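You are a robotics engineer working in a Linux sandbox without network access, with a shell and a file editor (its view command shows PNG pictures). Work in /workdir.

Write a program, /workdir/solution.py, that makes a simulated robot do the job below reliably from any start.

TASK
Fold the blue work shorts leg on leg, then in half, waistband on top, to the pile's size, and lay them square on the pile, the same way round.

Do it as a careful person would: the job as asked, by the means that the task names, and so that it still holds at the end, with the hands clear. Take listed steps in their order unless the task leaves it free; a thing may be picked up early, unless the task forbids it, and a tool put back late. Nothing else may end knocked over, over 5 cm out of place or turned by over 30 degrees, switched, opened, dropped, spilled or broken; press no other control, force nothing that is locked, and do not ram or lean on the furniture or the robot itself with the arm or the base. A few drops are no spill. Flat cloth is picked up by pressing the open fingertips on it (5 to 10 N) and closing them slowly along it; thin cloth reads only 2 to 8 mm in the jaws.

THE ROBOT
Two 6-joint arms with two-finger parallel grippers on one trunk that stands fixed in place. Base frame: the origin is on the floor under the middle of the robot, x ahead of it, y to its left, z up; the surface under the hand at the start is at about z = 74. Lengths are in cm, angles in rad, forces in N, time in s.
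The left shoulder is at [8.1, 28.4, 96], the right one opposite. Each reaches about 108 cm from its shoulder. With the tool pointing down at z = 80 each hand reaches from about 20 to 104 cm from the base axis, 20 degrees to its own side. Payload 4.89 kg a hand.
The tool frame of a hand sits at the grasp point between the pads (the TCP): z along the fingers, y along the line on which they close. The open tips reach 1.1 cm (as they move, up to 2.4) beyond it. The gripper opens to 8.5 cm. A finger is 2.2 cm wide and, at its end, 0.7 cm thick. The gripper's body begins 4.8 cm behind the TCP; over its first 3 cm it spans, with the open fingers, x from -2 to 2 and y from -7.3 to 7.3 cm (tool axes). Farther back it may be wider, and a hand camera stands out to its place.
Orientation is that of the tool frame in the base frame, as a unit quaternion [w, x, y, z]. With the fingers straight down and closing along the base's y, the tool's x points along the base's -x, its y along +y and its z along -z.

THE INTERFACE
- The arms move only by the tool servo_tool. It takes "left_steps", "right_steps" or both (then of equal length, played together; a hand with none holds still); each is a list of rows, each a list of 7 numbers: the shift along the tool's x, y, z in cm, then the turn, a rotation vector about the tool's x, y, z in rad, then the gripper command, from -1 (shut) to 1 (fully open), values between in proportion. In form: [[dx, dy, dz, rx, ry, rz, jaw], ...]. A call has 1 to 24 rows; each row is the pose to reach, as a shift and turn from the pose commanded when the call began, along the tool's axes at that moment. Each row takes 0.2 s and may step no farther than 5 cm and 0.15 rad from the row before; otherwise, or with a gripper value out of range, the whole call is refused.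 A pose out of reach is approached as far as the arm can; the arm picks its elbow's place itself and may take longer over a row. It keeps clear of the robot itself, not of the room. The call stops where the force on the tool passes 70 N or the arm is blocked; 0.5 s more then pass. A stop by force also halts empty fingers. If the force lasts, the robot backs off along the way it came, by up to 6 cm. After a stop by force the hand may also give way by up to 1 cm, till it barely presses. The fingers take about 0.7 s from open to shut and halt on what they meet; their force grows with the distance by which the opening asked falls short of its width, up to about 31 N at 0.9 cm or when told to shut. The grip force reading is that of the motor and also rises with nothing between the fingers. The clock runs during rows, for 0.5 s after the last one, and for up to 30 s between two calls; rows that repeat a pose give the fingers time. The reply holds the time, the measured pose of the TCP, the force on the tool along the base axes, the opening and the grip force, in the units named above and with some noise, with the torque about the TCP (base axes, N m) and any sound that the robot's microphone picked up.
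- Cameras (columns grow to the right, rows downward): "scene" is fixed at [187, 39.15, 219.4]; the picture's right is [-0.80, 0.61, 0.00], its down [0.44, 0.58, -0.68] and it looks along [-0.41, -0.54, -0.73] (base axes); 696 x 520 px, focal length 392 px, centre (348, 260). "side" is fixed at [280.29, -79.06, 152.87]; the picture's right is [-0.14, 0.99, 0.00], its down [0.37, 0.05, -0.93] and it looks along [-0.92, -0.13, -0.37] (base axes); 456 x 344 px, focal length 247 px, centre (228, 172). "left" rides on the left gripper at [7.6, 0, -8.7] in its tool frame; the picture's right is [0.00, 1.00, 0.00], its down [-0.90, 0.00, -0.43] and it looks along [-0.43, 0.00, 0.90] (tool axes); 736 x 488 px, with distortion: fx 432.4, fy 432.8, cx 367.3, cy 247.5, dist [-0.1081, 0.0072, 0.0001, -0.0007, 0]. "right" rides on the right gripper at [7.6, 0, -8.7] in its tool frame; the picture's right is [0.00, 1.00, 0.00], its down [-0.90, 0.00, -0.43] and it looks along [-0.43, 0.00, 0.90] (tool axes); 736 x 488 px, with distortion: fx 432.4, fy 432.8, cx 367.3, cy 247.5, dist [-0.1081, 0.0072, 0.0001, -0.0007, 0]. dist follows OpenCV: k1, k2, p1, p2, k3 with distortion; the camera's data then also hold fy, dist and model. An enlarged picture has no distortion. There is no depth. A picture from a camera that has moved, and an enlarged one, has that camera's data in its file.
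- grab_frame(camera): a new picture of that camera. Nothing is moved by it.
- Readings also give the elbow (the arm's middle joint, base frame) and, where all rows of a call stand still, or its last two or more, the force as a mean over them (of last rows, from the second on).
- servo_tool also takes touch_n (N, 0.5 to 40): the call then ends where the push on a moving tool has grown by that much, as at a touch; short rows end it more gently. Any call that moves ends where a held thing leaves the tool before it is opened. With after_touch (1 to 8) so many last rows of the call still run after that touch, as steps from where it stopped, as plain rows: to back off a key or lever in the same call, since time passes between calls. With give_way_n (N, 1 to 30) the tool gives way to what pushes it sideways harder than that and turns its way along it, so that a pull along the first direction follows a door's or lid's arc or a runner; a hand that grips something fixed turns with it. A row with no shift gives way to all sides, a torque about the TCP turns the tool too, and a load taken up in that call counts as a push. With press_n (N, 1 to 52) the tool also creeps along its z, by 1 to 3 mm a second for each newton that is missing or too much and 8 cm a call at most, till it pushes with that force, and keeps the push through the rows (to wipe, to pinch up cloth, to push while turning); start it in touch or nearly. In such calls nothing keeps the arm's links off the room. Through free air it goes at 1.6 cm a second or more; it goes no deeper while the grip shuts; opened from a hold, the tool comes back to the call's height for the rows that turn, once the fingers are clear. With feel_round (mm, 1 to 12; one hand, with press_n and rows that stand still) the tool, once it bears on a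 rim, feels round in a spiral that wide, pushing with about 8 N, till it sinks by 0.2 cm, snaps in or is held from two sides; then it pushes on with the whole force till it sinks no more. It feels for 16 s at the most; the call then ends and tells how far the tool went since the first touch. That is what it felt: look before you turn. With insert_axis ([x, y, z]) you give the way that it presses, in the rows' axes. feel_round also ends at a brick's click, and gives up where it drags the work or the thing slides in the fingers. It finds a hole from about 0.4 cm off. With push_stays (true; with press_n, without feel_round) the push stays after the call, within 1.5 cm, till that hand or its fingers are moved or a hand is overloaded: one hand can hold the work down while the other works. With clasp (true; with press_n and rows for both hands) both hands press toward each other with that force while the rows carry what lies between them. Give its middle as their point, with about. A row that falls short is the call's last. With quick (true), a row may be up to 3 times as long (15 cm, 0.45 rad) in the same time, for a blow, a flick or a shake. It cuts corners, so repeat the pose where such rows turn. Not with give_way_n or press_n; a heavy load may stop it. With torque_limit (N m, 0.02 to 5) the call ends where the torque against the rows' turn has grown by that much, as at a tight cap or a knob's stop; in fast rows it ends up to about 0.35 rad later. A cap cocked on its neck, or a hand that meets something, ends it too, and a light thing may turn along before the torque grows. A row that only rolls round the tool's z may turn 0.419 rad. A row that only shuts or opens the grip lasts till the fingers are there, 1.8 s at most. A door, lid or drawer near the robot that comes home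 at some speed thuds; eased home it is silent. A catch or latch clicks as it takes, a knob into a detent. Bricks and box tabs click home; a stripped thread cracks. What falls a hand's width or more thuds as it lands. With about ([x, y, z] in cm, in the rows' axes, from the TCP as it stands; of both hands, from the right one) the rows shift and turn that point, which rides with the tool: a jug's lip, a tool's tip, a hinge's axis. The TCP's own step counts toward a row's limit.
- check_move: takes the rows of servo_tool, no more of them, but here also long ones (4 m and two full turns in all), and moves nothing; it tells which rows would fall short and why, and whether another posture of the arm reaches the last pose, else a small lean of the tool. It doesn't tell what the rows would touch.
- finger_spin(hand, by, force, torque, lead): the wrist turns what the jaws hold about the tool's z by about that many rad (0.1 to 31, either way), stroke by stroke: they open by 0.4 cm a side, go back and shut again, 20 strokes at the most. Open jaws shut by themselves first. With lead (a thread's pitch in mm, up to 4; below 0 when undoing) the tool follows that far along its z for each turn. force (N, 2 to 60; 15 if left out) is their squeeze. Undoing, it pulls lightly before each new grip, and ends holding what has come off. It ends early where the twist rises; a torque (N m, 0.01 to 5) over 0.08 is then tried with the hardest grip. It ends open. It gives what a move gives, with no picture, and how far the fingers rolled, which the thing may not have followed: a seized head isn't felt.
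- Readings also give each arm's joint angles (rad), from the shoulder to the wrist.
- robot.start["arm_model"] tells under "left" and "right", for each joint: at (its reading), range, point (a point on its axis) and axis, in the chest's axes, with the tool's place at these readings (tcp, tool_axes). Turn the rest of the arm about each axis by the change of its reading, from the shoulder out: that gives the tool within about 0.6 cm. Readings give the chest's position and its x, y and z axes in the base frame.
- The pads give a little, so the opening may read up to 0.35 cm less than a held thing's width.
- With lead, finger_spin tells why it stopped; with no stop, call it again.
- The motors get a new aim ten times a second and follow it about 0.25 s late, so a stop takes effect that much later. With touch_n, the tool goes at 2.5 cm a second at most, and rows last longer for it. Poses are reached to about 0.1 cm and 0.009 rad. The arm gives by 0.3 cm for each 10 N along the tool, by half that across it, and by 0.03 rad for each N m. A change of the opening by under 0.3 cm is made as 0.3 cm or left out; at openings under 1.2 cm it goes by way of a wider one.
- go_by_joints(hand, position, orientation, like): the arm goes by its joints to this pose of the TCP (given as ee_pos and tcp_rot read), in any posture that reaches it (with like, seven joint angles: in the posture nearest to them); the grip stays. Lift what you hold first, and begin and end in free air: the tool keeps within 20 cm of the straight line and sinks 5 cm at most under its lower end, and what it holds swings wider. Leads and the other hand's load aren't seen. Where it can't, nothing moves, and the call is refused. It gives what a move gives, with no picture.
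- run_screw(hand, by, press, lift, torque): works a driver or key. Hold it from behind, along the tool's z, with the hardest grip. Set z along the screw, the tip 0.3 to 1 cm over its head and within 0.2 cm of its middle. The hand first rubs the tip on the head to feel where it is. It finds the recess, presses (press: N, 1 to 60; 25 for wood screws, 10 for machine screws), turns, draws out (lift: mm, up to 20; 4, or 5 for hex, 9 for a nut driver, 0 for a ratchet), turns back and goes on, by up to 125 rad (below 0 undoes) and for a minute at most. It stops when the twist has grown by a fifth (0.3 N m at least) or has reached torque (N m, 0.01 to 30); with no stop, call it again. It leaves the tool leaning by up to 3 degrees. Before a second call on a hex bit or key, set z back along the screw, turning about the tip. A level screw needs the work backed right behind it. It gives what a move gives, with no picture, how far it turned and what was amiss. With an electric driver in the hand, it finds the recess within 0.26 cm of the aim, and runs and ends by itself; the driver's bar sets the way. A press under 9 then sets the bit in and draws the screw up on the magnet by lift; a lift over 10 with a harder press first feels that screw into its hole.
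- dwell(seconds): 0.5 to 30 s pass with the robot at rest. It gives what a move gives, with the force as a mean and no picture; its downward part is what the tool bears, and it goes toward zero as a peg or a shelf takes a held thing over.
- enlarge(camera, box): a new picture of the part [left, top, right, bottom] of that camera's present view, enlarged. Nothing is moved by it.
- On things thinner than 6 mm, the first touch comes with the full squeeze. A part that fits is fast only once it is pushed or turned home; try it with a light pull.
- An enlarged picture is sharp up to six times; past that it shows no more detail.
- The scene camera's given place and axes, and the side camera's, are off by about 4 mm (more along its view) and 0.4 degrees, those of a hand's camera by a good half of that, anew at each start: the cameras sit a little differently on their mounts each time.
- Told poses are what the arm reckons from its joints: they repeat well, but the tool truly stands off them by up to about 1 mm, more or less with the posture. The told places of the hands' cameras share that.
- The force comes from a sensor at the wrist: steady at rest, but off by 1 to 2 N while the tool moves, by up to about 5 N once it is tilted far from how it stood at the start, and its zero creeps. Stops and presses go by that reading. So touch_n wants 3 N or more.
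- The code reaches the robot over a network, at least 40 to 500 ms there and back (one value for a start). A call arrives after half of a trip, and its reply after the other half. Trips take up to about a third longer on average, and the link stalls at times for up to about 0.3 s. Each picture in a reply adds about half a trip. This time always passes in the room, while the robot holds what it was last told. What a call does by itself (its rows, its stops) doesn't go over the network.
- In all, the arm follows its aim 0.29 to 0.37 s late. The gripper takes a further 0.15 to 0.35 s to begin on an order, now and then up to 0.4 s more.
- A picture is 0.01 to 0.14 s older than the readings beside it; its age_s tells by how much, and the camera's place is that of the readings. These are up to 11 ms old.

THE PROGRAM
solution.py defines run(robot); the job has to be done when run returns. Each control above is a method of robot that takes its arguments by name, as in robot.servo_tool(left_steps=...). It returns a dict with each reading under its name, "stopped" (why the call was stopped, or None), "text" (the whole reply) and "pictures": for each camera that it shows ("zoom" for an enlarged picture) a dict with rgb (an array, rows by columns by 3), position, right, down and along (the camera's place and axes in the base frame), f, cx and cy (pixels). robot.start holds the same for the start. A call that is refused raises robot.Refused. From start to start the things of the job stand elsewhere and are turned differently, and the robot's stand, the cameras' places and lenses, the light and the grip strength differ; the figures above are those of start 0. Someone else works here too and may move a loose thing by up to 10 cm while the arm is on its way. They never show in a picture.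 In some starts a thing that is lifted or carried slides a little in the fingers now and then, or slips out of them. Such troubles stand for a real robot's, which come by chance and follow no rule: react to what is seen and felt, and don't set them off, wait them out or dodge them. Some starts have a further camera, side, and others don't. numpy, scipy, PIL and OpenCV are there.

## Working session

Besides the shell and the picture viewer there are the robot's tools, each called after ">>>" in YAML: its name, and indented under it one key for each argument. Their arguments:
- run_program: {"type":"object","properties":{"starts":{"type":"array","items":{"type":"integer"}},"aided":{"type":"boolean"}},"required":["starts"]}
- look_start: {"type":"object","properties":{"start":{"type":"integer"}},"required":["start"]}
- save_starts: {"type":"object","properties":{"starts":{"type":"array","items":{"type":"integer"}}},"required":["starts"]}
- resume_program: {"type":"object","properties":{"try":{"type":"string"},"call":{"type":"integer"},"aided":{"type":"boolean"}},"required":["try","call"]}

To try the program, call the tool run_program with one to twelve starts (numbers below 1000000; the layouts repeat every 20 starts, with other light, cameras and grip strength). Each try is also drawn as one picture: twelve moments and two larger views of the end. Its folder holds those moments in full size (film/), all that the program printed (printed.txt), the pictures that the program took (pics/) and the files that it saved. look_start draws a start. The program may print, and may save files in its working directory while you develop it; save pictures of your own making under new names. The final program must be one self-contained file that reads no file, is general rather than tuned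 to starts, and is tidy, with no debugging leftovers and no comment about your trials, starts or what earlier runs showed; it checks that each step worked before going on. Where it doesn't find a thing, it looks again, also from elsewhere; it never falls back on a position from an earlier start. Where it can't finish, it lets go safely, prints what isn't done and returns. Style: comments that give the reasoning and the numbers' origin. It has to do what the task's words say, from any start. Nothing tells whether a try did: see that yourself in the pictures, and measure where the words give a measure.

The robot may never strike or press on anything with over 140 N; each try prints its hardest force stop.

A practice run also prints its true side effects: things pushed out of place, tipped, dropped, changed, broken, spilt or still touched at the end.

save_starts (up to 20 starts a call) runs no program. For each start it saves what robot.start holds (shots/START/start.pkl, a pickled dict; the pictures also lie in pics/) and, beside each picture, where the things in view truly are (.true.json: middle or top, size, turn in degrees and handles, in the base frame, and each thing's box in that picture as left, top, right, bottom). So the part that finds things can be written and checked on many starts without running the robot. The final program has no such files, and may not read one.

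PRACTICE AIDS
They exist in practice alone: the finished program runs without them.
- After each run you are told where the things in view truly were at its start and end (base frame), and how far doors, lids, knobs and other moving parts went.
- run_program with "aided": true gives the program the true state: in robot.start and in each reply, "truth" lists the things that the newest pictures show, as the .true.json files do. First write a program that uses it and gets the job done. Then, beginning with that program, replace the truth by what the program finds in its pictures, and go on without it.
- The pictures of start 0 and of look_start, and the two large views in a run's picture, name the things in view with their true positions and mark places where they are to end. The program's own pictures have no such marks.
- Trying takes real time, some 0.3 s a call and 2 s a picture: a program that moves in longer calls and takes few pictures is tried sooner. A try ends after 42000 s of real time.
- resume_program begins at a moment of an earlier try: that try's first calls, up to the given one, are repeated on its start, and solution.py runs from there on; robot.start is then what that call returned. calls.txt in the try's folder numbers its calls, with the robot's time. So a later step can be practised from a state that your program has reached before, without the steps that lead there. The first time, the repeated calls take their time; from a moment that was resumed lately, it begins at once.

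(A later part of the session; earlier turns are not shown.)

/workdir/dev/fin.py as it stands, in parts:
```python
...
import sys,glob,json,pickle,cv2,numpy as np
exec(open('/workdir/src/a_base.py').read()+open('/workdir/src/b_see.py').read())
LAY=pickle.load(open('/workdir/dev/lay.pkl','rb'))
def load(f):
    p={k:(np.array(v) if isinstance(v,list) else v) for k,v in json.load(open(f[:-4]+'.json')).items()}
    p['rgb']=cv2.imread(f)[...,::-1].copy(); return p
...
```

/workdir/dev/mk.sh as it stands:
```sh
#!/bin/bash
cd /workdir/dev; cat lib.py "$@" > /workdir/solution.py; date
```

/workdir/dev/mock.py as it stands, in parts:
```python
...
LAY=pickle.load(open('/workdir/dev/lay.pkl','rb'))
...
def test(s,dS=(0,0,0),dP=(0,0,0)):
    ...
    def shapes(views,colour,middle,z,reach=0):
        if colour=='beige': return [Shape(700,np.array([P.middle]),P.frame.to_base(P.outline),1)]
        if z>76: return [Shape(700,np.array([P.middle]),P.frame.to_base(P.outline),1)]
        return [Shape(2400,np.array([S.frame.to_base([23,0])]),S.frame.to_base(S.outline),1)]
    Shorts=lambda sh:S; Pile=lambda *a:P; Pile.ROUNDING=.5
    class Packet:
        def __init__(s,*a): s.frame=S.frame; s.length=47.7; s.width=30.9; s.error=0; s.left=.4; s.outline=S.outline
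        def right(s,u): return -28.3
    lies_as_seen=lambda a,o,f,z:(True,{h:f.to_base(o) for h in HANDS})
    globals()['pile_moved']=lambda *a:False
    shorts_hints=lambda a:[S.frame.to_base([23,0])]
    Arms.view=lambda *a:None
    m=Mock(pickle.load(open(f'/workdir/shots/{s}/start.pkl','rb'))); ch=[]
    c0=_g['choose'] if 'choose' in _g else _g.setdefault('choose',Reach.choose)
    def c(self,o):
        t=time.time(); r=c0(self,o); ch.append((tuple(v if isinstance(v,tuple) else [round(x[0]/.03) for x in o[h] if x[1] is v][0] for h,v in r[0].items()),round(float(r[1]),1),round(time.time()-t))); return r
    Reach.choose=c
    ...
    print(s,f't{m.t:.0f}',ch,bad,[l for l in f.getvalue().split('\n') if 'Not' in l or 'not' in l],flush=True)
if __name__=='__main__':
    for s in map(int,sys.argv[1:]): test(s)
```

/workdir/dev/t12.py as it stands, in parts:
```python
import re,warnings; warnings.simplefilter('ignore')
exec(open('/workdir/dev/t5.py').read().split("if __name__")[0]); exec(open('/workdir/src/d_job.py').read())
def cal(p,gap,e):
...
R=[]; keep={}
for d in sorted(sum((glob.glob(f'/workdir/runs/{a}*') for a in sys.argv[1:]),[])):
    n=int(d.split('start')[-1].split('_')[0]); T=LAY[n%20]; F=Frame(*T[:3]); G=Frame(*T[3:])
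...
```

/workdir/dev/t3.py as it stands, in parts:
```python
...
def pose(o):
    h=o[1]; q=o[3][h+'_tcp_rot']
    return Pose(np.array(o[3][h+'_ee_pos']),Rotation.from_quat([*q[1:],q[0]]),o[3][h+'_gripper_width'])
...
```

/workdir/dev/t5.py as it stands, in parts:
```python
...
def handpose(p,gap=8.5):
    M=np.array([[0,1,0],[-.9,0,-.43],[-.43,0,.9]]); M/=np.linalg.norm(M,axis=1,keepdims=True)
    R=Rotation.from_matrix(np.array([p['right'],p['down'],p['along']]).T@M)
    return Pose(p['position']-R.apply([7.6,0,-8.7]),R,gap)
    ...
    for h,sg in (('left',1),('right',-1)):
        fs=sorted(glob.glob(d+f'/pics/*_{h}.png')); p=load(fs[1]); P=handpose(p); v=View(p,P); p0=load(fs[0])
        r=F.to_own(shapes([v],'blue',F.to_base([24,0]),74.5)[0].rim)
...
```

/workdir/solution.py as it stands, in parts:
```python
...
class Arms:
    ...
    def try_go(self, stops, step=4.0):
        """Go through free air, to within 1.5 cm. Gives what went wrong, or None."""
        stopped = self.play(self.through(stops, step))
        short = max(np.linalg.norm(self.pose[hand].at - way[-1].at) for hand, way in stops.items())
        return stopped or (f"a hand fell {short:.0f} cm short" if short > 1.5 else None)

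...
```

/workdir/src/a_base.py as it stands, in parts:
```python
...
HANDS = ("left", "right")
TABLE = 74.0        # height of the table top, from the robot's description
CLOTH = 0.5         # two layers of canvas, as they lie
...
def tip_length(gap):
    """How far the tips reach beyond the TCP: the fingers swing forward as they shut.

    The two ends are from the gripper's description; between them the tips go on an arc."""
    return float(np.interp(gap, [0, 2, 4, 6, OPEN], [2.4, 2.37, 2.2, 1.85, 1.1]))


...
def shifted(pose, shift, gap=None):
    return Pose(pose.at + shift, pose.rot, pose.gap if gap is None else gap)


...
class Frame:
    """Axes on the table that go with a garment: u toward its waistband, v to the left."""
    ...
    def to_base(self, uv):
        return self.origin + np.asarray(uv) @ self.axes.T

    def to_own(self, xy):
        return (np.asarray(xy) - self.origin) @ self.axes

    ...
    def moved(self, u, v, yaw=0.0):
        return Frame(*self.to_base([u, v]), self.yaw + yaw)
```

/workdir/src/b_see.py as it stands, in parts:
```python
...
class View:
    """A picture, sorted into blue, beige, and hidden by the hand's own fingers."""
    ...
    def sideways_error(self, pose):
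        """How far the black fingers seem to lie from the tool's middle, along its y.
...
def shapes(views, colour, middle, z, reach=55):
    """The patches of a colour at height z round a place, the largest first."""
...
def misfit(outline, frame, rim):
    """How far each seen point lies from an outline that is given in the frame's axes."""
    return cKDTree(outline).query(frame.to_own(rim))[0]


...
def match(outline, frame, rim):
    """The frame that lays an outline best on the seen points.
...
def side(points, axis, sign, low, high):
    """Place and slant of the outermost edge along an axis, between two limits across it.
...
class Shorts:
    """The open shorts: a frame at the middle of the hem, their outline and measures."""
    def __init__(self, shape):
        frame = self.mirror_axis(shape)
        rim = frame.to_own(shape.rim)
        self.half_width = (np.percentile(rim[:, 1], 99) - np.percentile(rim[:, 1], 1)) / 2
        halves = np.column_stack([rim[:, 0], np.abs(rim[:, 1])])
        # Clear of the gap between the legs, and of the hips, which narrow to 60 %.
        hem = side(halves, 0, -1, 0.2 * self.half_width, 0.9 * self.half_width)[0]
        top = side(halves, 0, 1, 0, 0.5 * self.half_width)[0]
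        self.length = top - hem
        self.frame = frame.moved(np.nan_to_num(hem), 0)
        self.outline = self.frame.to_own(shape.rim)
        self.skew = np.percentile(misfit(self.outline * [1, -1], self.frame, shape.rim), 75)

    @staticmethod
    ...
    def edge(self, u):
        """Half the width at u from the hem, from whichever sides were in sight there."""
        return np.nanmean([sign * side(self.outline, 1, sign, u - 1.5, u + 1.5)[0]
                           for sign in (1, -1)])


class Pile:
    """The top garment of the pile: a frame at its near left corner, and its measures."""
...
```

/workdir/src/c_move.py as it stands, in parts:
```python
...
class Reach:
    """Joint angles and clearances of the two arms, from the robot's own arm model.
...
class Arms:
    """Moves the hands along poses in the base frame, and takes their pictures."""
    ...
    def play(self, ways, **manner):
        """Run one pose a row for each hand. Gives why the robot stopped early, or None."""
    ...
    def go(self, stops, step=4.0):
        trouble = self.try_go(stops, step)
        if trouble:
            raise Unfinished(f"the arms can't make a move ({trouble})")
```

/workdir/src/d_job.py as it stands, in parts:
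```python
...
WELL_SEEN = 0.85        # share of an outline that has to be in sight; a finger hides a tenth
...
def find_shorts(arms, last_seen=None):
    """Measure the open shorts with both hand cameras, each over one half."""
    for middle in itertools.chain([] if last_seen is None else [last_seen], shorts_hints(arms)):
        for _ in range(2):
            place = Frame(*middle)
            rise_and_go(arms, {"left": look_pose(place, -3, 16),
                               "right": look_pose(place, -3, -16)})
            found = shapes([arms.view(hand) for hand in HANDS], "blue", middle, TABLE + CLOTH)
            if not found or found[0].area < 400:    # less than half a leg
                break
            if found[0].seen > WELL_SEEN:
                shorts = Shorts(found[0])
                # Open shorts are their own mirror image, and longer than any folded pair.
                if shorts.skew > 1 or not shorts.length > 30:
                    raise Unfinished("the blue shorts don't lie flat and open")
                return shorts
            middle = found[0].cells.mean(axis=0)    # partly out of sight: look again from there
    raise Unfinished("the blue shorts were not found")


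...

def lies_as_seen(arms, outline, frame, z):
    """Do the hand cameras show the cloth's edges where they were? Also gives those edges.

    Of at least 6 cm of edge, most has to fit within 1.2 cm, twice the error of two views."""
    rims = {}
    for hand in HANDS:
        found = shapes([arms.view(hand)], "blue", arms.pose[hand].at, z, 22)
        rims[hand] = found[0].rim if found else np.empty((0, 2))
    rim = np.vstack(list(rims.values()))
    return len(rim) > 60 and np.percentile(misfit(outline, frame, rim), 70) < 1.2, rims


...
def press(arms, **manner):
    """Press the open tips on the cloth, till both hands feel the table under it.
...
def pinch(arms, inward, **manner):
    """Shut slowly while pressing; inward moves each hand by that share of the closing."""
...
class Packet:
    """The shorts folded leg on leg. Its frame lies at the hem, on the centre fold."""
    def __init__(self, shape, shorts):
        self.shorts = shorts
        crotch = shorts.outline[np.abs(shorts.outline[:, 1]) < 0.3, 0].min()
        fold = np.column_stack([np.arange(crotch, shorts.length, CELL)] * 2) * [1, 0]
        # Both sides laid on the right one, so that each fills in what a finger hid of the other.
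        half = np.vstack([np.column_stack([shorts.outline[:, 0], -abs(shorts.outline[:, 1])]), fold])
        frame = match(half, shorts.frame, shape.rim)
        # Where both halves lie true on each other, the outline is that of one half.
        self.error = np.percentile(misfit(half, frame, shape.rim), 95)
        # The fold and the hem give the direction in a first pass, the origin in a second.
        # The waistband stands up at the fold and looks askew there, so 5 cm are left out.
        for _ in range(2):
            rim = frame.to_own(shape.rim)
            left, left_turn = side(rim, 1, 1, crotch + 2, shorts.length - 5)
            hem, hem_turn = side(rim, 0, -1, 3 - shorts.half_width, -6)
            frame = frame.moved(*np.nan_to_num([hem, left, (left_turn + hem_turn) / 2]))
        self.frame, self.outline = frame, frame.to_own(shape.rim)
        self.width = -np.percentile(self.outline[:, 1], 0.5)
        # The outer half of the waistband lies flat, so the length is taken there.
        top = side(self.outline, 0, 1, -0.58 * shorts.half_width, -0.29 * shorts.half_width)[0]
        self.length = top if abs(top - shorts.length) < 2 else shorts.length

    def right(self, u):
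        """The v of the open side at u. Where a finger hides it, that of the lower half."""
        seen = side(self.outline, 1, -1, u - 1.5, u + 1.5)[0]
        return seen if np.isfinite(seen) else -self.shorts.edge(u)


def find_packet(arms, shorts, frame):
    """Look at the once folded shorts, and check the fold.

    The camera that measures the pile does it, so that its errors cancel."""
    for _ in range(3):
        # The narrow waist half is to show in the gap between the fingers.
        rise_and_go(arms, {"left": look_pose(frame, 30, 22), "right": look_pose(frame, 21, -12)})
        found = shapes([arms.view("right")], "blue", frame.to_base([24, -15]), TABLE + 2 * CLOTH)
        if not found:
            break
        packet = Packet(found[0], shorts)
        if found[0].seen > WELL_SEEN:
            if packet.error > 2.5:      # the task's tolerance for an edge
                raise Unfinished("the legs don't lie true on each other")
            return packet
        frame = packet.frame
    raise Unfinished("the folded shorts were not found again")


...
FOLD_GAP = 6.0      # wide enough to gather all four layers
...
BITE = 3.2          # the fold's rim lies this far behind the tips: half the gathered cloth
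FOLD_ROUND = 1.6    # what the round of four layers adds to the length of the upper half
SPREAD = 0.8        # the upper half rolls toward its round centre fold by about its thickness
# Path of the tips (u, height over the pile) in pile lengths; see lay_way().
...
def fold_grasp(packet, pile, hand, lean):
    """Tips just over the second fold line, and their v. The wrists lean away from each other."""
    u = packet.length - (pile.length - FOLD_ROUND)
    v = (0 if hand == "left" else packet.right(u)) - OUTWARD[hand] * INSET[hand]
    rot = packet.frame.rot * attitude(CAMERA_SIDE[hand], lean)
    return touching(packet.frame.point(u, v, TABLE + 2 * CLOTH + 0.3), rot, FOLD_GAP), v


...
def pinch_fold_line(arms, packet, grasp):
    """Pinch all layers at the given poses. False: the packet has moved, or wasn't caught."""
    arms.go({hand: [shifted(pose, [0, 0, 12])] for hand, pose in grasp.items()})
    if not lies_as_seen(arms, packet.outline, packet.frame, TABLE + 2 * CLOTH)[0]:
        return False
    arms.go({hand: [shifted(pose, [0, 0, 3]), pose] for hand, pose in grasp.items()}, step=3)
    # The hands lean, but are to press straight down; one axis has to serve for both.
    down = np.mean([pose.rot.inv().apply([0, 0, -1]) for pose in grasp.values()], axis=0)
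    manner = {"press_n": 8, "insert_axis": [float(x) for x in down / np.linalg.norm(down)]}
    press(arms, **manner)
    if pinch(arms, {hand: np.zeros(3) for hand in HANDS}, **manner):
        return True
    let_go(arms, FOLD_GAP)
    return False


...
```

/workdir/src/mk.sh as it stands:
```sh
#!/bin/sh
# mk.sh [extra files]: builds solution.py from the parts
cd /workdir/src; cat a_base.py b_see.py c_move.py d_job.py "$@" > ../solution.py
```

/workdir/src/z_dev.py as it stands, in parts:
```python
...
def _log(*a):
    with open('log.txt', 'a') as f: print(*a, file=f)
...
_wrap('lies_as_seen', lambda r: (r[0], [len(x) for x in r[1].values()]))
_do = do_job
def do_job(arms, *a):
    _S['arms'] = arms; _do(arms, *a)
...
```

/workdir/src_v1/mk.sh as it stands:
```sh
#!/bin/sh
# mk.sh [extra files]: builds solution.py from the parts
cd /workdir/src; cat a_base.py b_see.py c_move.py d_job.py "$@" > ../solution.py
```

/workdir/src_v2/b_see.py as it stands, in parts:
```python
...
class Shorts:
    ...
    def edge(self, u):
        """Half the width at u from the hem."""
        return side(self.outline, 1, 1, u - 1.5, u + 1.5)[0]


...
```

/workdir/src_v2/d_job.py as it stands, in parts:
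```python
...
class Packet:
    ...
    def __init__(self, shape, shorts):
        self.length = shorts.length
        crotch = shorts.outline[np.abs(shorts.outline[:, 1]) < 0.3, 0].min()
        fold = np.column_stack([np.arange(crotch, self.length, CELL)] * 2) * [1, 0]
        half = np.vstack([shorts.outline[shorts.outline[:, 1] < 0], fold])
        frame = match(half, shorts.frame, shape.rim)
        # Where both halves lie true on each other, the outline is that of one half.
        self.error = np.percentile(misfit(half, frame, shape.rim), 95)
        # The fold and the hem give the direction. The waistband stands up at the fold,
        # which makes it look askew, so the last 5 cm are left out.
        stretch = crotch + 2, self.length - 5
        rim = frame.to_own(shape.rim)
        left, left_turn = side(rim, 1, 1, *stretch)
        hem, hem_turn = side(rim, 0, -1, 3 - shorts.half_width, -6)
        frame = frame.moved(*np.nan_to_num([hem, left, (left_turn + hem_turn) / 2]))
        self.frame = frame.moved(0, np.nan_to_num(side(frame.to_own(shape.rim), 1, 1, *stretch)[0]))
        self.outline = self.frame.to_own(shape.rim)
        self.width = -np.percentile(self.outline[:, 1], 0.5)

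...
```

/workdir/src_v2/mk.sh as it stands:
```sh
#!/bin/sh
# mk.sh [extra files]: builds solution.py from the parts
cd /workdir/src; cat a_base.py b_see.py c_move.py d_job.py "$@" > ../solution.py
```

```bash
cd /workdir; cat > src/x_read.py <<'E'


def run(robot):
    Reach.__init__ = lambda s, st: None
    arms = Arms(robot); r = arms.reading
    Arms.play = _play
    F = Frame(25.5, 3.9, 4.9)
    for h in HANDS: arms.pose[h] = arms.pose[h]._replace(gap=FOLD_GAP)
    grasp = dict(arms.pose)
    down = np.mean([pose.rot.inv().apply([0, 0, -1]) for pose in grasp.values()], axis=0)
    manner = {"press_n": 8, "insert_axis": [float(x) for x in down / np.linalg.norm(down)]}
    W = lambda: [arms.reading[h + '_gripper_width'] for h in HANDS]
    def state(tag):
        rep = robot.grab_frame(camera='left'); t = rep['truth']; t = t['things'] if isinstance(t, dict) else t
        o = [o for o in t if 'blue work' in o['name']][0]; c = np.array(o['own_corners'] + [o['neck']])
        _log('   ', tag, 'u', F.to_own(c[:, :2])[:, 0].round(1), 'v', F.to_own(c[:, :2])[:, 1].round(1), 'top', o['top_z'])
    state('start')
    for du in (0, -.8, -.4, -1.2, -.8, 0, -1.6, -.8):
        g = {h: shifted(p, F.rot.apply([du, 0, 0])) for h, p in grasp.items()}
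        arms.go({h: [shifted(p, [0, 0, 1.5]), p] for h, p in g.items()}, 2)
        press(arms, **manner); base = dict(arms.pose)
        pinch(arms, {hand: np.zeros(3) for hand in HANDS}, **manner); w = [W()]; low = dict(arms.pose)
        for up in (.6, 1.2):
            arms.play({h: [shifted(low[h], [0, 0, up])] * 3 for h in HANDS}); w.append(W())
        _log(du, [round(F.to_own(low[h].at[:2])[0], 2) for h in HANDS], w)
        arms.play({h: [low[h]] * 2 for h in HANDS})
        ways = {h: [shifted(low[h], low[h].rot.apply([0, 0, tip_length(0) - tip_length(gap)]), gap) for gap in np.linspace(1.5, 7.0, 7)] for h in HANDS}
        arms.play(ways, **manner)
        arms.go({h: [shifted(arms.pose[h], [0, 0, 3])] for h in HANDS}, 1.5)
        state('spread')
    robot.grab_frame(camera='right')
E
src/mk.sh z_dev.py x_read.py
```

```text
(no output)
```

>>> resume_program:
  try: "016_start109"
  call: 40
  aided: true

```text
start 109: the program crashed; ended at 118 s after 20 calls; force stops 0; side effects: none; picture: runs/019_start109/film.png
truly, at the start (base frame, cm): blue work shorts middle [49.2, 5.9, 74.3], its own corners (two of the hem, then the upper outer ends) [[22.8, 35.5, 74.6], [28.2, -27.7, 74.6], [75.0, -11.8, 74.7], [71.6, 27.3, 75.0]], the middle of its top edge [73.3, 8.0, 74.2], 100% lying open; folded beige shorts middle [41.8, -53.8, 76.4], turned -92.0 degrees; folded black shorts middle [41.0, -53.6, 74.8], turned -95.0 degrees; spares box leaflet middle [68.9, -60.0, 87.3], turned 90.0 degrees; spares box right front ear middle [84.9, -21.1, 74.1], turned to -0.0 degrees (shut 90.0, open 0.0); spares box right side middle [84.9, -32.8, 74.1], turned to 0.0 degrees (shut 90.0, open 0.0)
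truly, at the end (base frame, cm): blue work shorts middle [50.3, -8.4, 74.6], its own corners (two of the hem, then the upper outer ends) [[31.5, -28.7, 75.8], [30.4, -29.0, 74.2], [73.9, -10.2, 74.3], [73.3, -10.8, 75.8]], the middle of its top edge [70.8, 8.2, 75.8], 49% lying open; folded black shorts middle [41.0, -53.6, 74.8], turned -95.0 degrees; folded beige shorts middle [41.8, -53.8, 76.4], turned -92.0 degrees; spares box right front ear middle [84.9, -21.1, 74.1], turned to -0.0 degrees (shut 90.0, open 0.0); spares box right side middle [84.9, -32.8, 74.1], turned to 0.0 degrees (shut 90.0, open 0.0); spares box right back ear middle [85.0, -44.4, 74.1], turned to 0.0 degrees (shut 90.0, open 0.0)
truly, parts that move: spares box right front ear turns from 90 (shut) to 0 (open) degrees: -0 at the start, -0 to -0 on the way, -0 at the end; spares box right side turns from 90 (shut) to 0 (open) degrees: 0 at the start, 0 to 0 on the way, 0 at the end; spares box right back ear turns from 90 (shut) to 0 (open) degrees: 0 at the start, 0 to 0 on the way, 0 at the end
Traceback (most recent call last):
  File "solution.py", line 1137, in run
    arms.go({h: [shifted(arms.pose[h], [0, 0, 3])] for h in HANDS}, 1.5)
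    ~~~~~~~^^^^^^^^^^^^^^^^^^^^^^^^^^^^^^^^^^^^^^^^^^^^^^^^^^^^^^^^^^^^^
  File "solution.py", line 494, in go
    raise Unfinished(f"the arms can't make a move ({trouble})")
<run_path>.Unfinished: the arms can't make a move (stopped in row 3 (left hand): the held thing left the tool; the commanded pose is now the measured one)
```

```bash
cd /workdir; cat runs/019_start109/log.txt | cut -c1-330 | grep -v -E "PILE"; ls runs/019_start109/pics | grep png | tr '\n' ' '
```

```text
    start u [ 0.6  0.2 48.  47.4 47.9] v [-31.9 -31.7 -19.7 -20.   -0.9] top 76.7
0 [22.66, 22.77] [[1.04, 0.8], [0.91, 0.76], [0.8, 0.76]]
    spread u [ 3.   1.8 47.2 46.7 45.8] v [-32.9 -32.5 -18.2 -18.8   0.3] top 76.8
-0.8 [21.95, 22.1] [[0.76, 1.04], [0.72, 1.04], [0.68, 1.04]]
053_left.png 066_left.png 
```

```bash
cd /workdir; cat > src/x_read.py <<'E'


def run(robot):
    Reach.__init__ = lambda s, st: None
    arms = Arms(robot); r = arms.reading
    Arms.play = _play
    F = Frame(25.5, 3.9, 4.9)
    for h in HANDS: arms.pose[h] = arms.pose[h]._replace(gap=6.0)
    grasp = dict(arms.pose)
    down = np.mean([pose.rot.inv().apply([0, 0, -1]) for pose in grasp.values()], axis=0)
    manner = {"press_n": PRESS, "insert_axis": [float(x) for x in down / np.linalg.norm(down)]}
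    W = lambda: [arms.reading[h + '_gripper_width'] for h in HANDS]
    def state():
        rep = robot.grab_frame(camera='right'); t = rep['truth']; t = t['things'] if isinstance(t, dict) else t
        o = [o for o in t if 'blue work' in o['name']][0]; c = np.array(o['own_corners'])
        return f'hems {np.linalg.norm(c[0]-c[1]):.1f} waists {np.linalg.norm(c[2]-c[3]):.1f}'
    g = {h: shifted(p, F.rot.apply([DU, DV if h == 'right' else 0, 0]) + p.rot.apply([0, 0, tip_length(6) - tip_length(GAP)]), GAP) for h, p in grasp.items()}
    arms.go({h: [shifted(p, [0, 0, 1.5]), shifted(p, [0, 0, 1]), p] for h, p in g.items()}, 2)
    press(arms, **manner)
    pinch(arms, {hand: np.zeros(3) for hand in HANDS}, **manner); w = [W()]; low = dict(arms.pose)
    a = arms.try_go({h: [shifted(low[h], [0, 0, 2]), shifted(low[h], [0, 0, 29])] for h in HANDS}, 3); w.append(W()); s = state()
    b = arms.play({h: [shifted(low[h], [0, 0, z]) for z in (20, 20, 31, 31, 20, 20, 31, 31, 29, 29)] for h in HANDS}, quick=True); w.append(W())
    print('RESULT', GAP, DU, DV, PRESS, w, a, b, s, '| jolt', state())
E
cat > src/exp.sh <<'E'
#!/bin/sh
cd /workdir; src/mk.sh z_dev.py x_read.py; echo "GAP, DU, DV, PRESS = $1, $2, ${3:-0}, ${4:-8}" >> solution.py
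E
chmod +x src/exp.sh; src/exp.sh 6 -0.8
```

```text
(no output)
```

>>> resume_program:
  try: "016_start109"
  call: 40
  aided: true

```text
start 109: the program ran to its end; ended at 94 s after 8 calls; force stops 0; side effects: work shorts is still touched; picture: runs/020_start109/film.png
truly, at the start (base frame, cm): blue work shorts middle [49.2, 5.9, 74.3], its own corners (two of the hem, then the upper outer ends) [[22.8, 35.5, 74.6], [28.2, -27.7, 74.6], [75.0, -11.8, 74.7], [71.6, 27.3, 75.0]], the middle of its top edge [73.3, 8.0, 74.2], 100% lying open; folded beige shorts middle [41.8, -53.8, 76.4], turned -92.0 degrees; folded black shorts middle [41.0, -53.6, 74.8], turned -95.0 degrees; spares box leaflet middle [68.9, -60.0, 87.3], turned 90.0 degrees; spares box right front ear middle [84.9, -21.1, 74.1], turned to -0.0 degrees (shut 90.0, open 0.0); spares box right side middle [84.9, -32.8, 74.1], turned to 0.0 degrees (shut 90.0, open 0.0)
truly, at the end (base frame, cm): blue work shorts middle [48.4, -8.5, 93.2], its own corners (two of the hem, then the upper outer ends) [[47.4, -25.8, 84.8], [50.1, -24.8, 82.7], [49.3, -13.0, 78.9], [51.9, -14.1, 80.0]], the middle of its top edge [51.7, 4.0, 80.1], 9% lying open; folded beige shorts middle [41.8, -53.8, 76.4], turned -92.0 degrees
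truly, parts that move: spares box right front ear turns from 90 (shut) to 0 (open) degrees: -0 at the start, -0 to -0 on the way, -0 at the end; spares box right side turns from 90 (shut) to 0 (open) degrees: 0 at the start, 0 to 0 on the way, 0 at the end; spares box right back ear turns from 90 (shut) to 0 (open) degrees: 0 at the start, 0 to 0 on the way, 0 at the end
RESULT 6 -0.8 0 8 [[0.84, 0.8], [0.76, 0.76], [0.76, 0.76]] None None hems 3.4 waists 3.3 | jolt hems 3.8 waists 3.0
```

```bash
cd /workdir; src/exp.sh 6 0
```

```text
(no output)
```

>>> resume_program:
  try: "016_start109"
  call: 40
  aided: true

```text
start 109: the program ran to its end; ended at 95 s after 8 calls; force stops 0; side effects: work shorts is still touched; picture: runs/021_start109/film.png
truly, at the start (base frame, cm): blue work shorts middle [49.2, 5.9, 74.3], its own corners (two of the hem, then the upper outer ends) [[22.8, 35.5, 74.6], [28.2, -27.7, 74.6], [75.0, -11.8, 74.7], [71.6, 27.3, 75.0]], the middle of its top edge [73.3, 8.0, 74.2], 100% lying open; folded beige shorts middle [41.8, -53.8, 76.4], turned -92.0 degrees; folded black shorts middle [41.0, -53.6, 74.8], turned -95.0 degrees; spares box leaflet middle [68.9, -60.0, 87.3], turned 90.0 degrees; spares box right front ear middle [84.9, -21.1, 74.1], turned to -0.0 degrees (shut 90.0, open 0.0); spares box right side middle [84.9, -32.8, 74.1], turned to 0.0 degrees (shut 90.0, open 0.0)
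truly, at the end (base frame, cm): blue work shorts middle [49.3, -8.6, 93.0], its own corners (two of the hem, then the upper outer ends) [[46.6, -24.1, 84.1], [50.9, -24.6, 81.1], [49.7, -13.6, 79.6], [52.8, -13.6, 80.8]], the middle of its top edge [53.7, 3.2, 80.8], 9% lying open
truly, parts that move: spares box right front ear turns from 90 (shut) to 0 (open) degrees: -0 at the start, -0 to -0 on the way, -0 at the end; spares box right side turns from 90 (shut) to 0 (open) degrees: 0 at the start, 0 to 0 on the way, 0 at the end; spares box right back ear turns from 90 (shut) to 0 (open) degrees: 0 at the start, 0 to 0 on the way, 0 at the end
RESULT 6 0 0 8 [[1.04, 0.87], [0.76, 0.8], [0.76, 0.8]] None None hems 5.2 waists 3.4 | jolt hems 4.9 waists 3.5
```

```bash
cd /workdir; src/exp.sh 7.5 0
```

```text
(no output)
```

>>> resume_program:
  try: "016_start109"
  call: 40
  aided: true

```text
start 109: the program ran to its end; ended at 95 s after 8 calls; force stops 0; side effects: work shorts is still touched; picture: runs/022_start109/film.png
truly, at the start (base frame, cm): blue work shorts middle [49.2, 5.9, 74.3], its own corners (two of the hem, then the upper outer ends) [[22.8, 35.5, 74.6], [28.2, -27.7, 74.6], [75.0, -11.8, 74.7], [71.6, 27.3, 75.0]], the middle of its top edge [73.3, 8.0, 74.2], 100% lying open; folded beige shorts middle [41.8, -53.8, 76.4], turned -92.0 degrees; folded black shorts middle [41.0, -53.6, 74.8], turned -95.0 degrees; spares box leaflet middle [68.9, -60.0, 87.3], turned 90.0 degrees; spares box right front ear middle [84.9, -21.1, 74.1], turned to -0.0 degrees (shut 90.0, open 0.0); spares box right side middle [84.9, -32.8, 74.1], turned to 0.0 degrees (shut 90.0, open 0.0)
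truly, at the end (base frame, cm): blue work shorts middle [49.5, -8.4, 93.9], its own corners (two of the hem, then the upper outer ends) [[48.2, -25.2, 84.2], [51.7, -24.2, 82.5], [51.5, -13.3, 80.3], [53.6, -13.9, 81.4]], the middle of its top edge [53.7, 4.0, 81.6], 8% lying open; folded beige shorts middle [41.8, -53.8, 76.4], turned -92.0 degrees
truly, parts that move: spares box right front ear turns from 90 (shut) to 0 (open) degrees: -0 at the start, -0 to -0 on the way, -0 at the end; spares box right side turns from 90 (shut) to 0 (open) degrees: 0 at the start, 0 to 0 on the way, 0 at the end; spares box right back ear turns from 90 (shut) to 0 (open) degrees: 0 at the start, 0 to 0 on the way, 0 at the end
RESULT 7.5 0 0 8 [[1.12, 1.04], [1.08, 1.01], [1.08, 1.01]] None None hems 3.8 waists 2.4 | jolt hems 3.7 waists 2.3
```

```bash
cd /workdir; src/exp.sh 7.5 -0.8
```

```text
(no output)
```

>>> resume_program:
  try: "016_start109"
  call: 40
  aided: true

```text
start 109: the program ran to its end; ended at 95 s after 8 calls; force stops 0; side effects: work shorts is still touched; picture: runs/023_start109/film.png
truly, at the start (base frame, cm): blue work shorts middle [49.2, 5.9, 74.3], its own corners (two of the hem, then the upper outer ends) [[22.8, 35.5, 74.6], [28.2, -27.7, 74.6], [75.0, -11.8, 74.7], [71.6, 27.3, 75.0]], the middle of its top edge [73.3, 8.0, 74.2], 100% lying open; folded beige shorts middle [41.8, -53.8, 76.4], turned -92.0 degrees; folded black shorts middle [41.0, -53.6, 74.8], turned -95.0 degrees; spares box leaflet middle [68.9, -60.0, 87.3], turned 90.0 degrees; spares box right front ear middle [84.9, -21.1, 74.1], turned to -0.0 degrees (shut 90.0, open 0.0); spares box right side middle [84.9, -32.8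, 74.1], turned to 0.0 degrees (shut 90.0, open 0.0)
truly, at the end (base frame, cm): blue work shorts middle [48.8, -8.5, 94.1], its own corners (two of the hem, then the upper outer ends) [[47.6, -25.1, 85.2], [50.4, -25.1, 83.9], [49.0, -12.9, 79.8], [52.4, -13.3, 80.4]], the middle of its top edge [53.1, 4.6, 81.8], 9% lying open; folded beige shorts middle [41.8, -53.8, 76.4], turned -92.0 degrees
truly, parts that move: spares box right front ear turns from 90 (shut) to 0 (open) degrees: -0 at the start, -0 to -0 on the way, -0 at the end; spares box right side turns from 90 (shut) to 0 (open) degrees: 0 at the start, 0 to 0 on the way, 0 at the end; spares box right back ear turns from 90 (shut) to 0 (open) degrees: 0 at the start, 0 to 0 on the way, 0 at the end
RESULT 7.5 -0.8 0 8 [[0.84, 0.91], [0.72, 0.87], [0.72, 0.87]] None None hems 3.2 waists 3.8 | jolt hems 3.1 waists 3.5
```

```bash
cd /workdir; cat > dev/t14.py <<'E'
import pickle,warnings; warnings.simplefilter('ignore')
exec(''.join(open('/workdir/src/'+f).read() for f in ('a_base.py','b_see.py')))
D=pickle.load(open('/workdir/dev/hover.pkl','rb')); R=[]
for k,d in D.items():
    F,S,K=Frame(*d['F']),Frame(*d['S']),Frame(*d['K']); tu=lambda fr,u:[F.to_own(fr.to_base([u,v]))[0] for v in(-4,-24)]
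    rim=np.vstack(list(d['rims'].values())); u=d['KL']-d['PL']
    m=match(d['Ko'],K,rim); du=K.to_own(m.to_base([u,-14]))[0]-u
    half=np.column_stack([d['So'][:,0],-abs(d['So'][:,1])])
    row={'cur':tu(K,u),'du':tu(K.moved(du,0),u),'full':tu(m,u),'halfdu':tu(K.moved(du*.75,0),u),'du_fixedL':tu(K.moved(du,0),d['KL']/2-3.4),
         'du_avgL':tu(K.moved(du,0),d['KL']/2+(d['KL']+d['SL'])/4-d['PL']),'yaw':[K.yaw-F.yaw,m.yaw-F.yaw],'dv':[K.to_own(m.to_base([u,-14]))[1]+14,du]}
    R.append(row)
for n in R[0]:
    x=np.array([r[n] for r in R]); print(f'{n:10s} mean',x.mean(0).round(2),'sd',x.std(0).round(2),'range',x.min(0).round(2),x.max(0).round(2))
E
python3 dev/t14.py
```

```text
cur        mean [20.53 20.61] sd [0.3  0.33] range [19.85 20.07] [21.26 21.39]
du         mean [20.81 20.89] sd [0.22 0.23] range [20.35 20.5 ] [21.2 21.4]
full       mean [20.68 21.02] sd [0.21 0.24] range [20.22 20.65] [21.08 21.51]
halfdu     mean [20.74 20.82] sd [0.22 0.24] range [20.3  20.46] [21.09 21.38]
du_fixedL  mean [20.8  20.88] sd [0.15 0.17] range [20.45 20.48] [21.04 21.34]
du_avgL    mean [20.8  20.88] sd [0.18 0.2 ] range [20.41 20.45] [21.07 21.32]
yaw        mean [0.23 0.96] sd [0.33 0.35] range [-0.5  0.2] [0.88 1.58]
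dv         mean [0.01 0.28] sd [0.19 0.24] range [-0.41 -0.23] [0.42 0.76]
```

```bash
cd /workdir; cat > dev/t15.py <<'E'
import pickle,warnings; warnings.simplefilter('ignore')
exec(''.join(open('/workdir/src/'+f).read() for f in ('a_base.py','b_see.py')))
D=pickle.load(open('/workdir/dev/hover.pkl','rb'))
for k,d in D.items():
    o=d['So']; out=[]
    for s in (1,-1):
        us=np.arange(.5,47,.5); have=np.array([np.any((abs(o[:,0]-u)<.25)&(s*o[:,1]>17)) for u in us]); out.append(f'{us[~have].min():.0f}-{us[~have].max():.0f}' if (~have).any() else '-')
    K=Frame(*d['K']); rim=np.vstack(list(d['rims'].values()))
    print(k[0],out,f"{np.percentile(misfit(d['Ko'],K,rim),70):.2f}",end=' | ')
E
python3 dev/t15.py; python3 -c "
from PIL import Image
a=[Image.open('runs/016_start100/pics/'+n+'.png') for n in ['003_left','004_right']]
w,h=a[0].size
o=Image.new('RGB',(2*w,h))
for i,im in enumerate(a): o.paste(im,(i*w,0))
o.resize((w,h//2)).save('dev/a.png')
"
```

```text
42 ['-', '-'] 0.40 | 46 ['-', '-'] 0.28 | 56 ['-', '-'] 0.28 | 58 ['-', '-'] 0.40 | 48 ['-', '-'] 0.40 | 60 ['-', '-'] 0.20 | 61 ['-', '-'] 0.63 | 63 ['-', '-'] 0.20 | 71 ['-', '-'] 0.40 | 72 ['-', '-'] 0.20 | 73 ['-', '-'] 0.40 | 75 ['-', '-'] 0.57 | 77 ['-', '-'] 0.20 | 79 ['-', '-'] 0.40 | 80 ['-', '-'] 0.57 | 81 ['-', '-'] 0.40 | 92 ['-', '-'] 0.20 | 96 ['-', '-'] 0.40 | 99 ['-', '-'] 0.60 | 101 ['-', '-'] 0.40 | 102 ['-', '-'] 0.60 | 103 ['-', '-'] 0.20 | 104 ['-', '-'] 0.20 | 105 ['-', '-'] 0.40 | 106 ['-', '-'] 0.20 | 107 ['-', '-'] 0.40 | 108 ['-', '-'] 0.28 | 109 ['-', '-'] 0.40 | 
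```

View /workdir/dev/a.png

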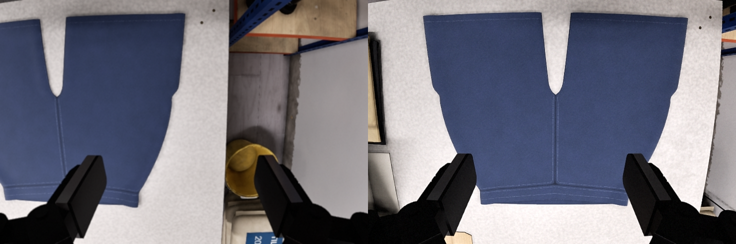

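```bash
cd /workdir; python3 - <<'E'
def sub(path, old, new):
    s=open(path).read(); assert s.count(old)==1,(path,s.count(old),old); open(path,'w').write(s.replace(old,new))
B,D='src/b_see.py','src/d_job.py'
sub(B,'''        self.outline = self.frame.to_own(shape.rim)
        self.skew = np.percentile(misfit(self.outline * [1, -1], self.frame, shape.rim), 75)
''','''        rim = self.frame.to_own(shape.rim)
        self.skew = np.percentile(misfit(rim * [1, -1], self.frame, shape.rim), 75)
        # With its mirror image, so that each side fills in what a finger hid of the other.
        self.outline = np.vstack([rim, rim * [1, -1]])
''')
sub(B,'''        """Half the width at u from the hem, from whichever sides were in sight there."""
        return np.nanmean([sign * side(self.outline, 1, sign, u - 1.5, u + 1.5)[0]
                           for sign in (1, -1)])
''','''        """Half the width at u from the hem."""
        return side(self.outline, 1, 1, u - 1.5, u + 1.5)[0]
''')
sub(D,'''        # Both sides laid on the right one, so that each fills in what a finger hid of the other.
        half = np.vstack([np.column_stack([shorts.outline[:, 0], -abs(shorts.outline[:, 1])]), fold])
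''','''        half = np.vstack([shorts.outline[shorts.outline[:, 1] < 0], fold])
''')
sub(D,'''        for _ in range(2):
            place = Frame(*middle)
''','''        for _ in range(3):
            place = Frame(*middle)
''')
sub(D,'''            if found[0].seen > WELL_SEEN:
                shorts = Shorts(found[0])
''','''            # Only from within 6 cm of the middle does each camera see past the other's fingers.
            middle = found[0].cells.mean(axis=0)
            if found[0].seen > WELL_SEEN and np.linalg.norm(middle - place.origin) < 6:
                shorts = Shorts(found[0])
''')
sub(D,'''                return shorts
            middle = found[0].cells.mean(axis=0)    # partly out of sight: look again from there
''','''                return shorts
''')
sub(D,'''def lies_as_seen(arms, outline, frame, z):''','''def lies_as_seen(arms, outline, frame, z, reach=22):''')
sub(D,'''"blue", arms.pose[hand].at, z, 22)''','''"blue", arms.pose[hand].at, z, reach)''')
sub(D,'''        # The outer half of the waistband lies flat, so the length is taken there.
        top = side(self.outline, 0, 1, -0.58 * shorts.half_width, -0.29 * shorts.half_width)[0]
        self.length = top if abs(top - shorts.length) < 2 else shorts.length
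''','''        # The outer half of the waistband lies flat, so the end is taken there. From the middle
        # that this gives, half the mean of the two measured lengths is laid off.
        end = side(self.outline, 0, 1, -0.58 * shorts.half_width, -0.29 * shorts.half_width)[0]
        end = end if abs(end - shorts.length) < 2 else shorts.length
        self.length = end / 2 + (end + shorts.length) / 4

    def shift_along(self, rim):
        """How far along u the given edges lie from where this outline has them."""
        middle = np.array([self.length, -self.width]) / 2
        seen = match(self.outline, self.frame, rim).to_base(middle)
        return np.clip(self.frame.to_own(seen)[0] - middle[0], -1, 1)
''')
sub(D,'''FOLD_ROUND = 1.6    # what the round of four layers adds to the length of the upper half
''','''FOLD_ROUND = 1.1    # the round of the fold adds the thickness of its four layers to the length
''')
sub(D,'''    if not lies_as_seen(arms, packet.outline, packet.frame, TABLE + 2 * CLOTH)[0]:
        return False
''','''    unmoved, rims = lies_as_seen(arms, packet.outline, packet.frame, TABLE + 2 * CLOTH, 35)
    if not unmoved:
        return False
    # From here u runs across the pictures, where the fingers calibrate the cameras. That
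    # halves the error of the fold line, which counts twice between waistband and hem.
    along = packet.frame.rot.apply([packet.shift_along(np.vstack(list(rims.values()))), 0, 0])
    grasp = {hand: shifted(pose, along) for hand, pose in grasp.items()}
''')
s=open('dev/mock.py').read()
s=s.replace("        def right(s,u): return -28.3\n","        def right(s,u): return -27.3\n        def shift_along(s,r): return 0.2\n").replace("lies_as_seen=lambda a,o,f,z:","lies_as_seen=lambda a,o,f,z,r=0:")
open('dev/mock.py','w').write(s)
s=open('src/z_dev.py').read()
s=s.replace("_do = do_job\n","_sa = Packet.shift_along\ndef _sa2(self, rim):\n    r = _sa(self, rim); _log('shift_along', round(float(r), 2)); return r\nPacket.shift_along = _sa2\n_do = do_job\n")
open('src/z_dev.py','w').write(s)
E
cat > dev/t16.py <<'E'
import re,warnings; warnings.simplefilter('ignore')
exec(open('/workdir/dev/t5.py').read().split("if __name__")[0]); exec(open('/workdir/src/d_job.py').read())
def cal(p,gap,e):
    P=handpose(p,gap); return View({**p,'position':p['position']-P.rot.apply([0,e,0])},P)
R=[]
for d in sorted(sum((glob.glob(f'/workdir/runs/{a}*') for a in sys.argv[1:]),[])):
    n=int(d.split('start')[-1].split('_')[0]); T=LAY[n%20]; F=Frame(*T[:3]); G=Frame(*T[3:])
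    P={h:[load(f) for f in sorted(glob.glob(d+f'/pics/*_{h}.png'))[1:]] for h in HANDS}
    if not P['left']: continue
    E={h:View(P[h][0]).sideways_error(handpose(P[h][0])) for h in HANDS}
    k=sum(p['position'][2]>120 for p in P['left'])-1   # last look at the open shorts
    c=[p for p in P['right'][k+2:] if p['position'][2]>120 and abs(F.to_own(p['position'][:2])[1]+12)<4]
    hv={h:[p for p in P[h] if 87<handpose(p).at[2]<92] for h in HANDS}
    if not c: continue
    S=Shorts(shapes([cal(P[h][k],8.5,E[h]) for h in HANDS],'blue',F.to_base([24,0]),74.5)[0])
    K=Packet(shapes([cal(c[0],8.5,E['right'])],'blue',F.to_base([24,-15]),75)[0],S)
    if not hv['left']: print(n,'err',K.error); continue
    s=[s for s in shapes([cal(p,8.5,E['right']) for p in P['right'][k+2:k+4]],'beige',T[3:5],76.65,30) if s.area<1100][0]; Q=Pile(s,77.15)
    rim=np.vstack([shapes([cal(hv[h][0],6,E[h])],'blue',handpose(hv[h][0]).at,75,35)[0].rim for h in HANDS])
    du=K.shift_along(rim); u=[F.to_own(fold_grasp(K,Q,h,40)[0].at[:2])[0]+du for h in HANDS]
    R.append([*u,K.error,np.percentile(misfit(K.outline,K.frame,rim),70),S.edge(3.5),S.edge(39)]); print(n,np.round(u,2),end=' ')
R=np.array(R); print('\n',R.mean(0).round(2),R.std(0).round(2),R.min(0).round(2),R.max(0).round(2))
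E
python3 dev/t16.py 010 011 015 016 & python3 dev/mock.py 0 12 19 | cut -c1-250; wait
```

```text
0 t90 [(((0, 20), (-8, 35)), 1.3, 0), (((40, 10, 4), (40, 25, 4)), 2.5, 0), ((0, 0), 2.5, 0)] {'fold_legs:x': 0.2} []
12 t91 [(((0, 20), (16, 35)), 2.2, 0), (((40, -20, 0), (40, 25, 4)), 0.8, 1), ((15, 0), 0.6, 0)] {'pat_corners:x': 0.6} []
19 t91 [(((0, 20), (16, 35)), 2.2, 0), (((40, -20, 0), (40, 25, 4)), 0.6, 1), ((21, 62), 2.5, 0)] {'fold_onto_pile:x': 0.6} []
10 err 0.8712762915002947
42 [21.66 21.77] 46 [21.96 22.06] 56 [21.72 21.82] 58 [21.79 21.98] 48 [22.03 22.07] 60 [22.05 22.19] 61 [21.7  21.92] 63 [21.67 21.66] 71 [21.84 21.85] 72 [22.05 22.37] 73 [21.94 21.82] 75 [21.94 22.03] 77 [21.75 21.78] 79 [21.97 22.15] 80 [22.23 22.13] 81 [21.99 21.82] 92 [22.12 22.09] 96 [21.99 21.96] 99 [22.07 22.06] 100 err 0.6700743766200398
101 [22.22 22.34] 102 [22.09 22.26] 103 [22.07 22.21] 104 [21.57 21.77] 105 [21.67 21.56] 106 [22.02 22.17] 107 [21.94 22.12] 108 [21.54 21.72] 109 [22.13 22.29] 
 [21.92 22.    0.77  0.38 31.31 22.43] [0.19 0.21 0.09 0.13 0.11 0.15] [21.54 21.56  0.58  0.22 31.04 22.2 ] [22.23 22.37  0.91  0.66 31.56 22.84]
```

```bash
cd /workdir; cat src/mk.sh; src/mk.sh; wc solution.py; awk 'length>100' solution.py; python3 -c "import solution; print('ok')"; grep -n -i "truth\|overlay\|dev\b\|log.txt" solution.py; ls
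```

```text
#!/bin/sh
# mk.sh [extra files]: builds solution.py from the parts
cd /workdir/src; cat a_base.py b_see.py c_move.py d_job.py "$@" > ../solution.py
 1053  7175 53332 solution.py
ok
dev
final_v1.py
pics
runs
shots
solution.py
src
src_v1
src_v2
start0
```

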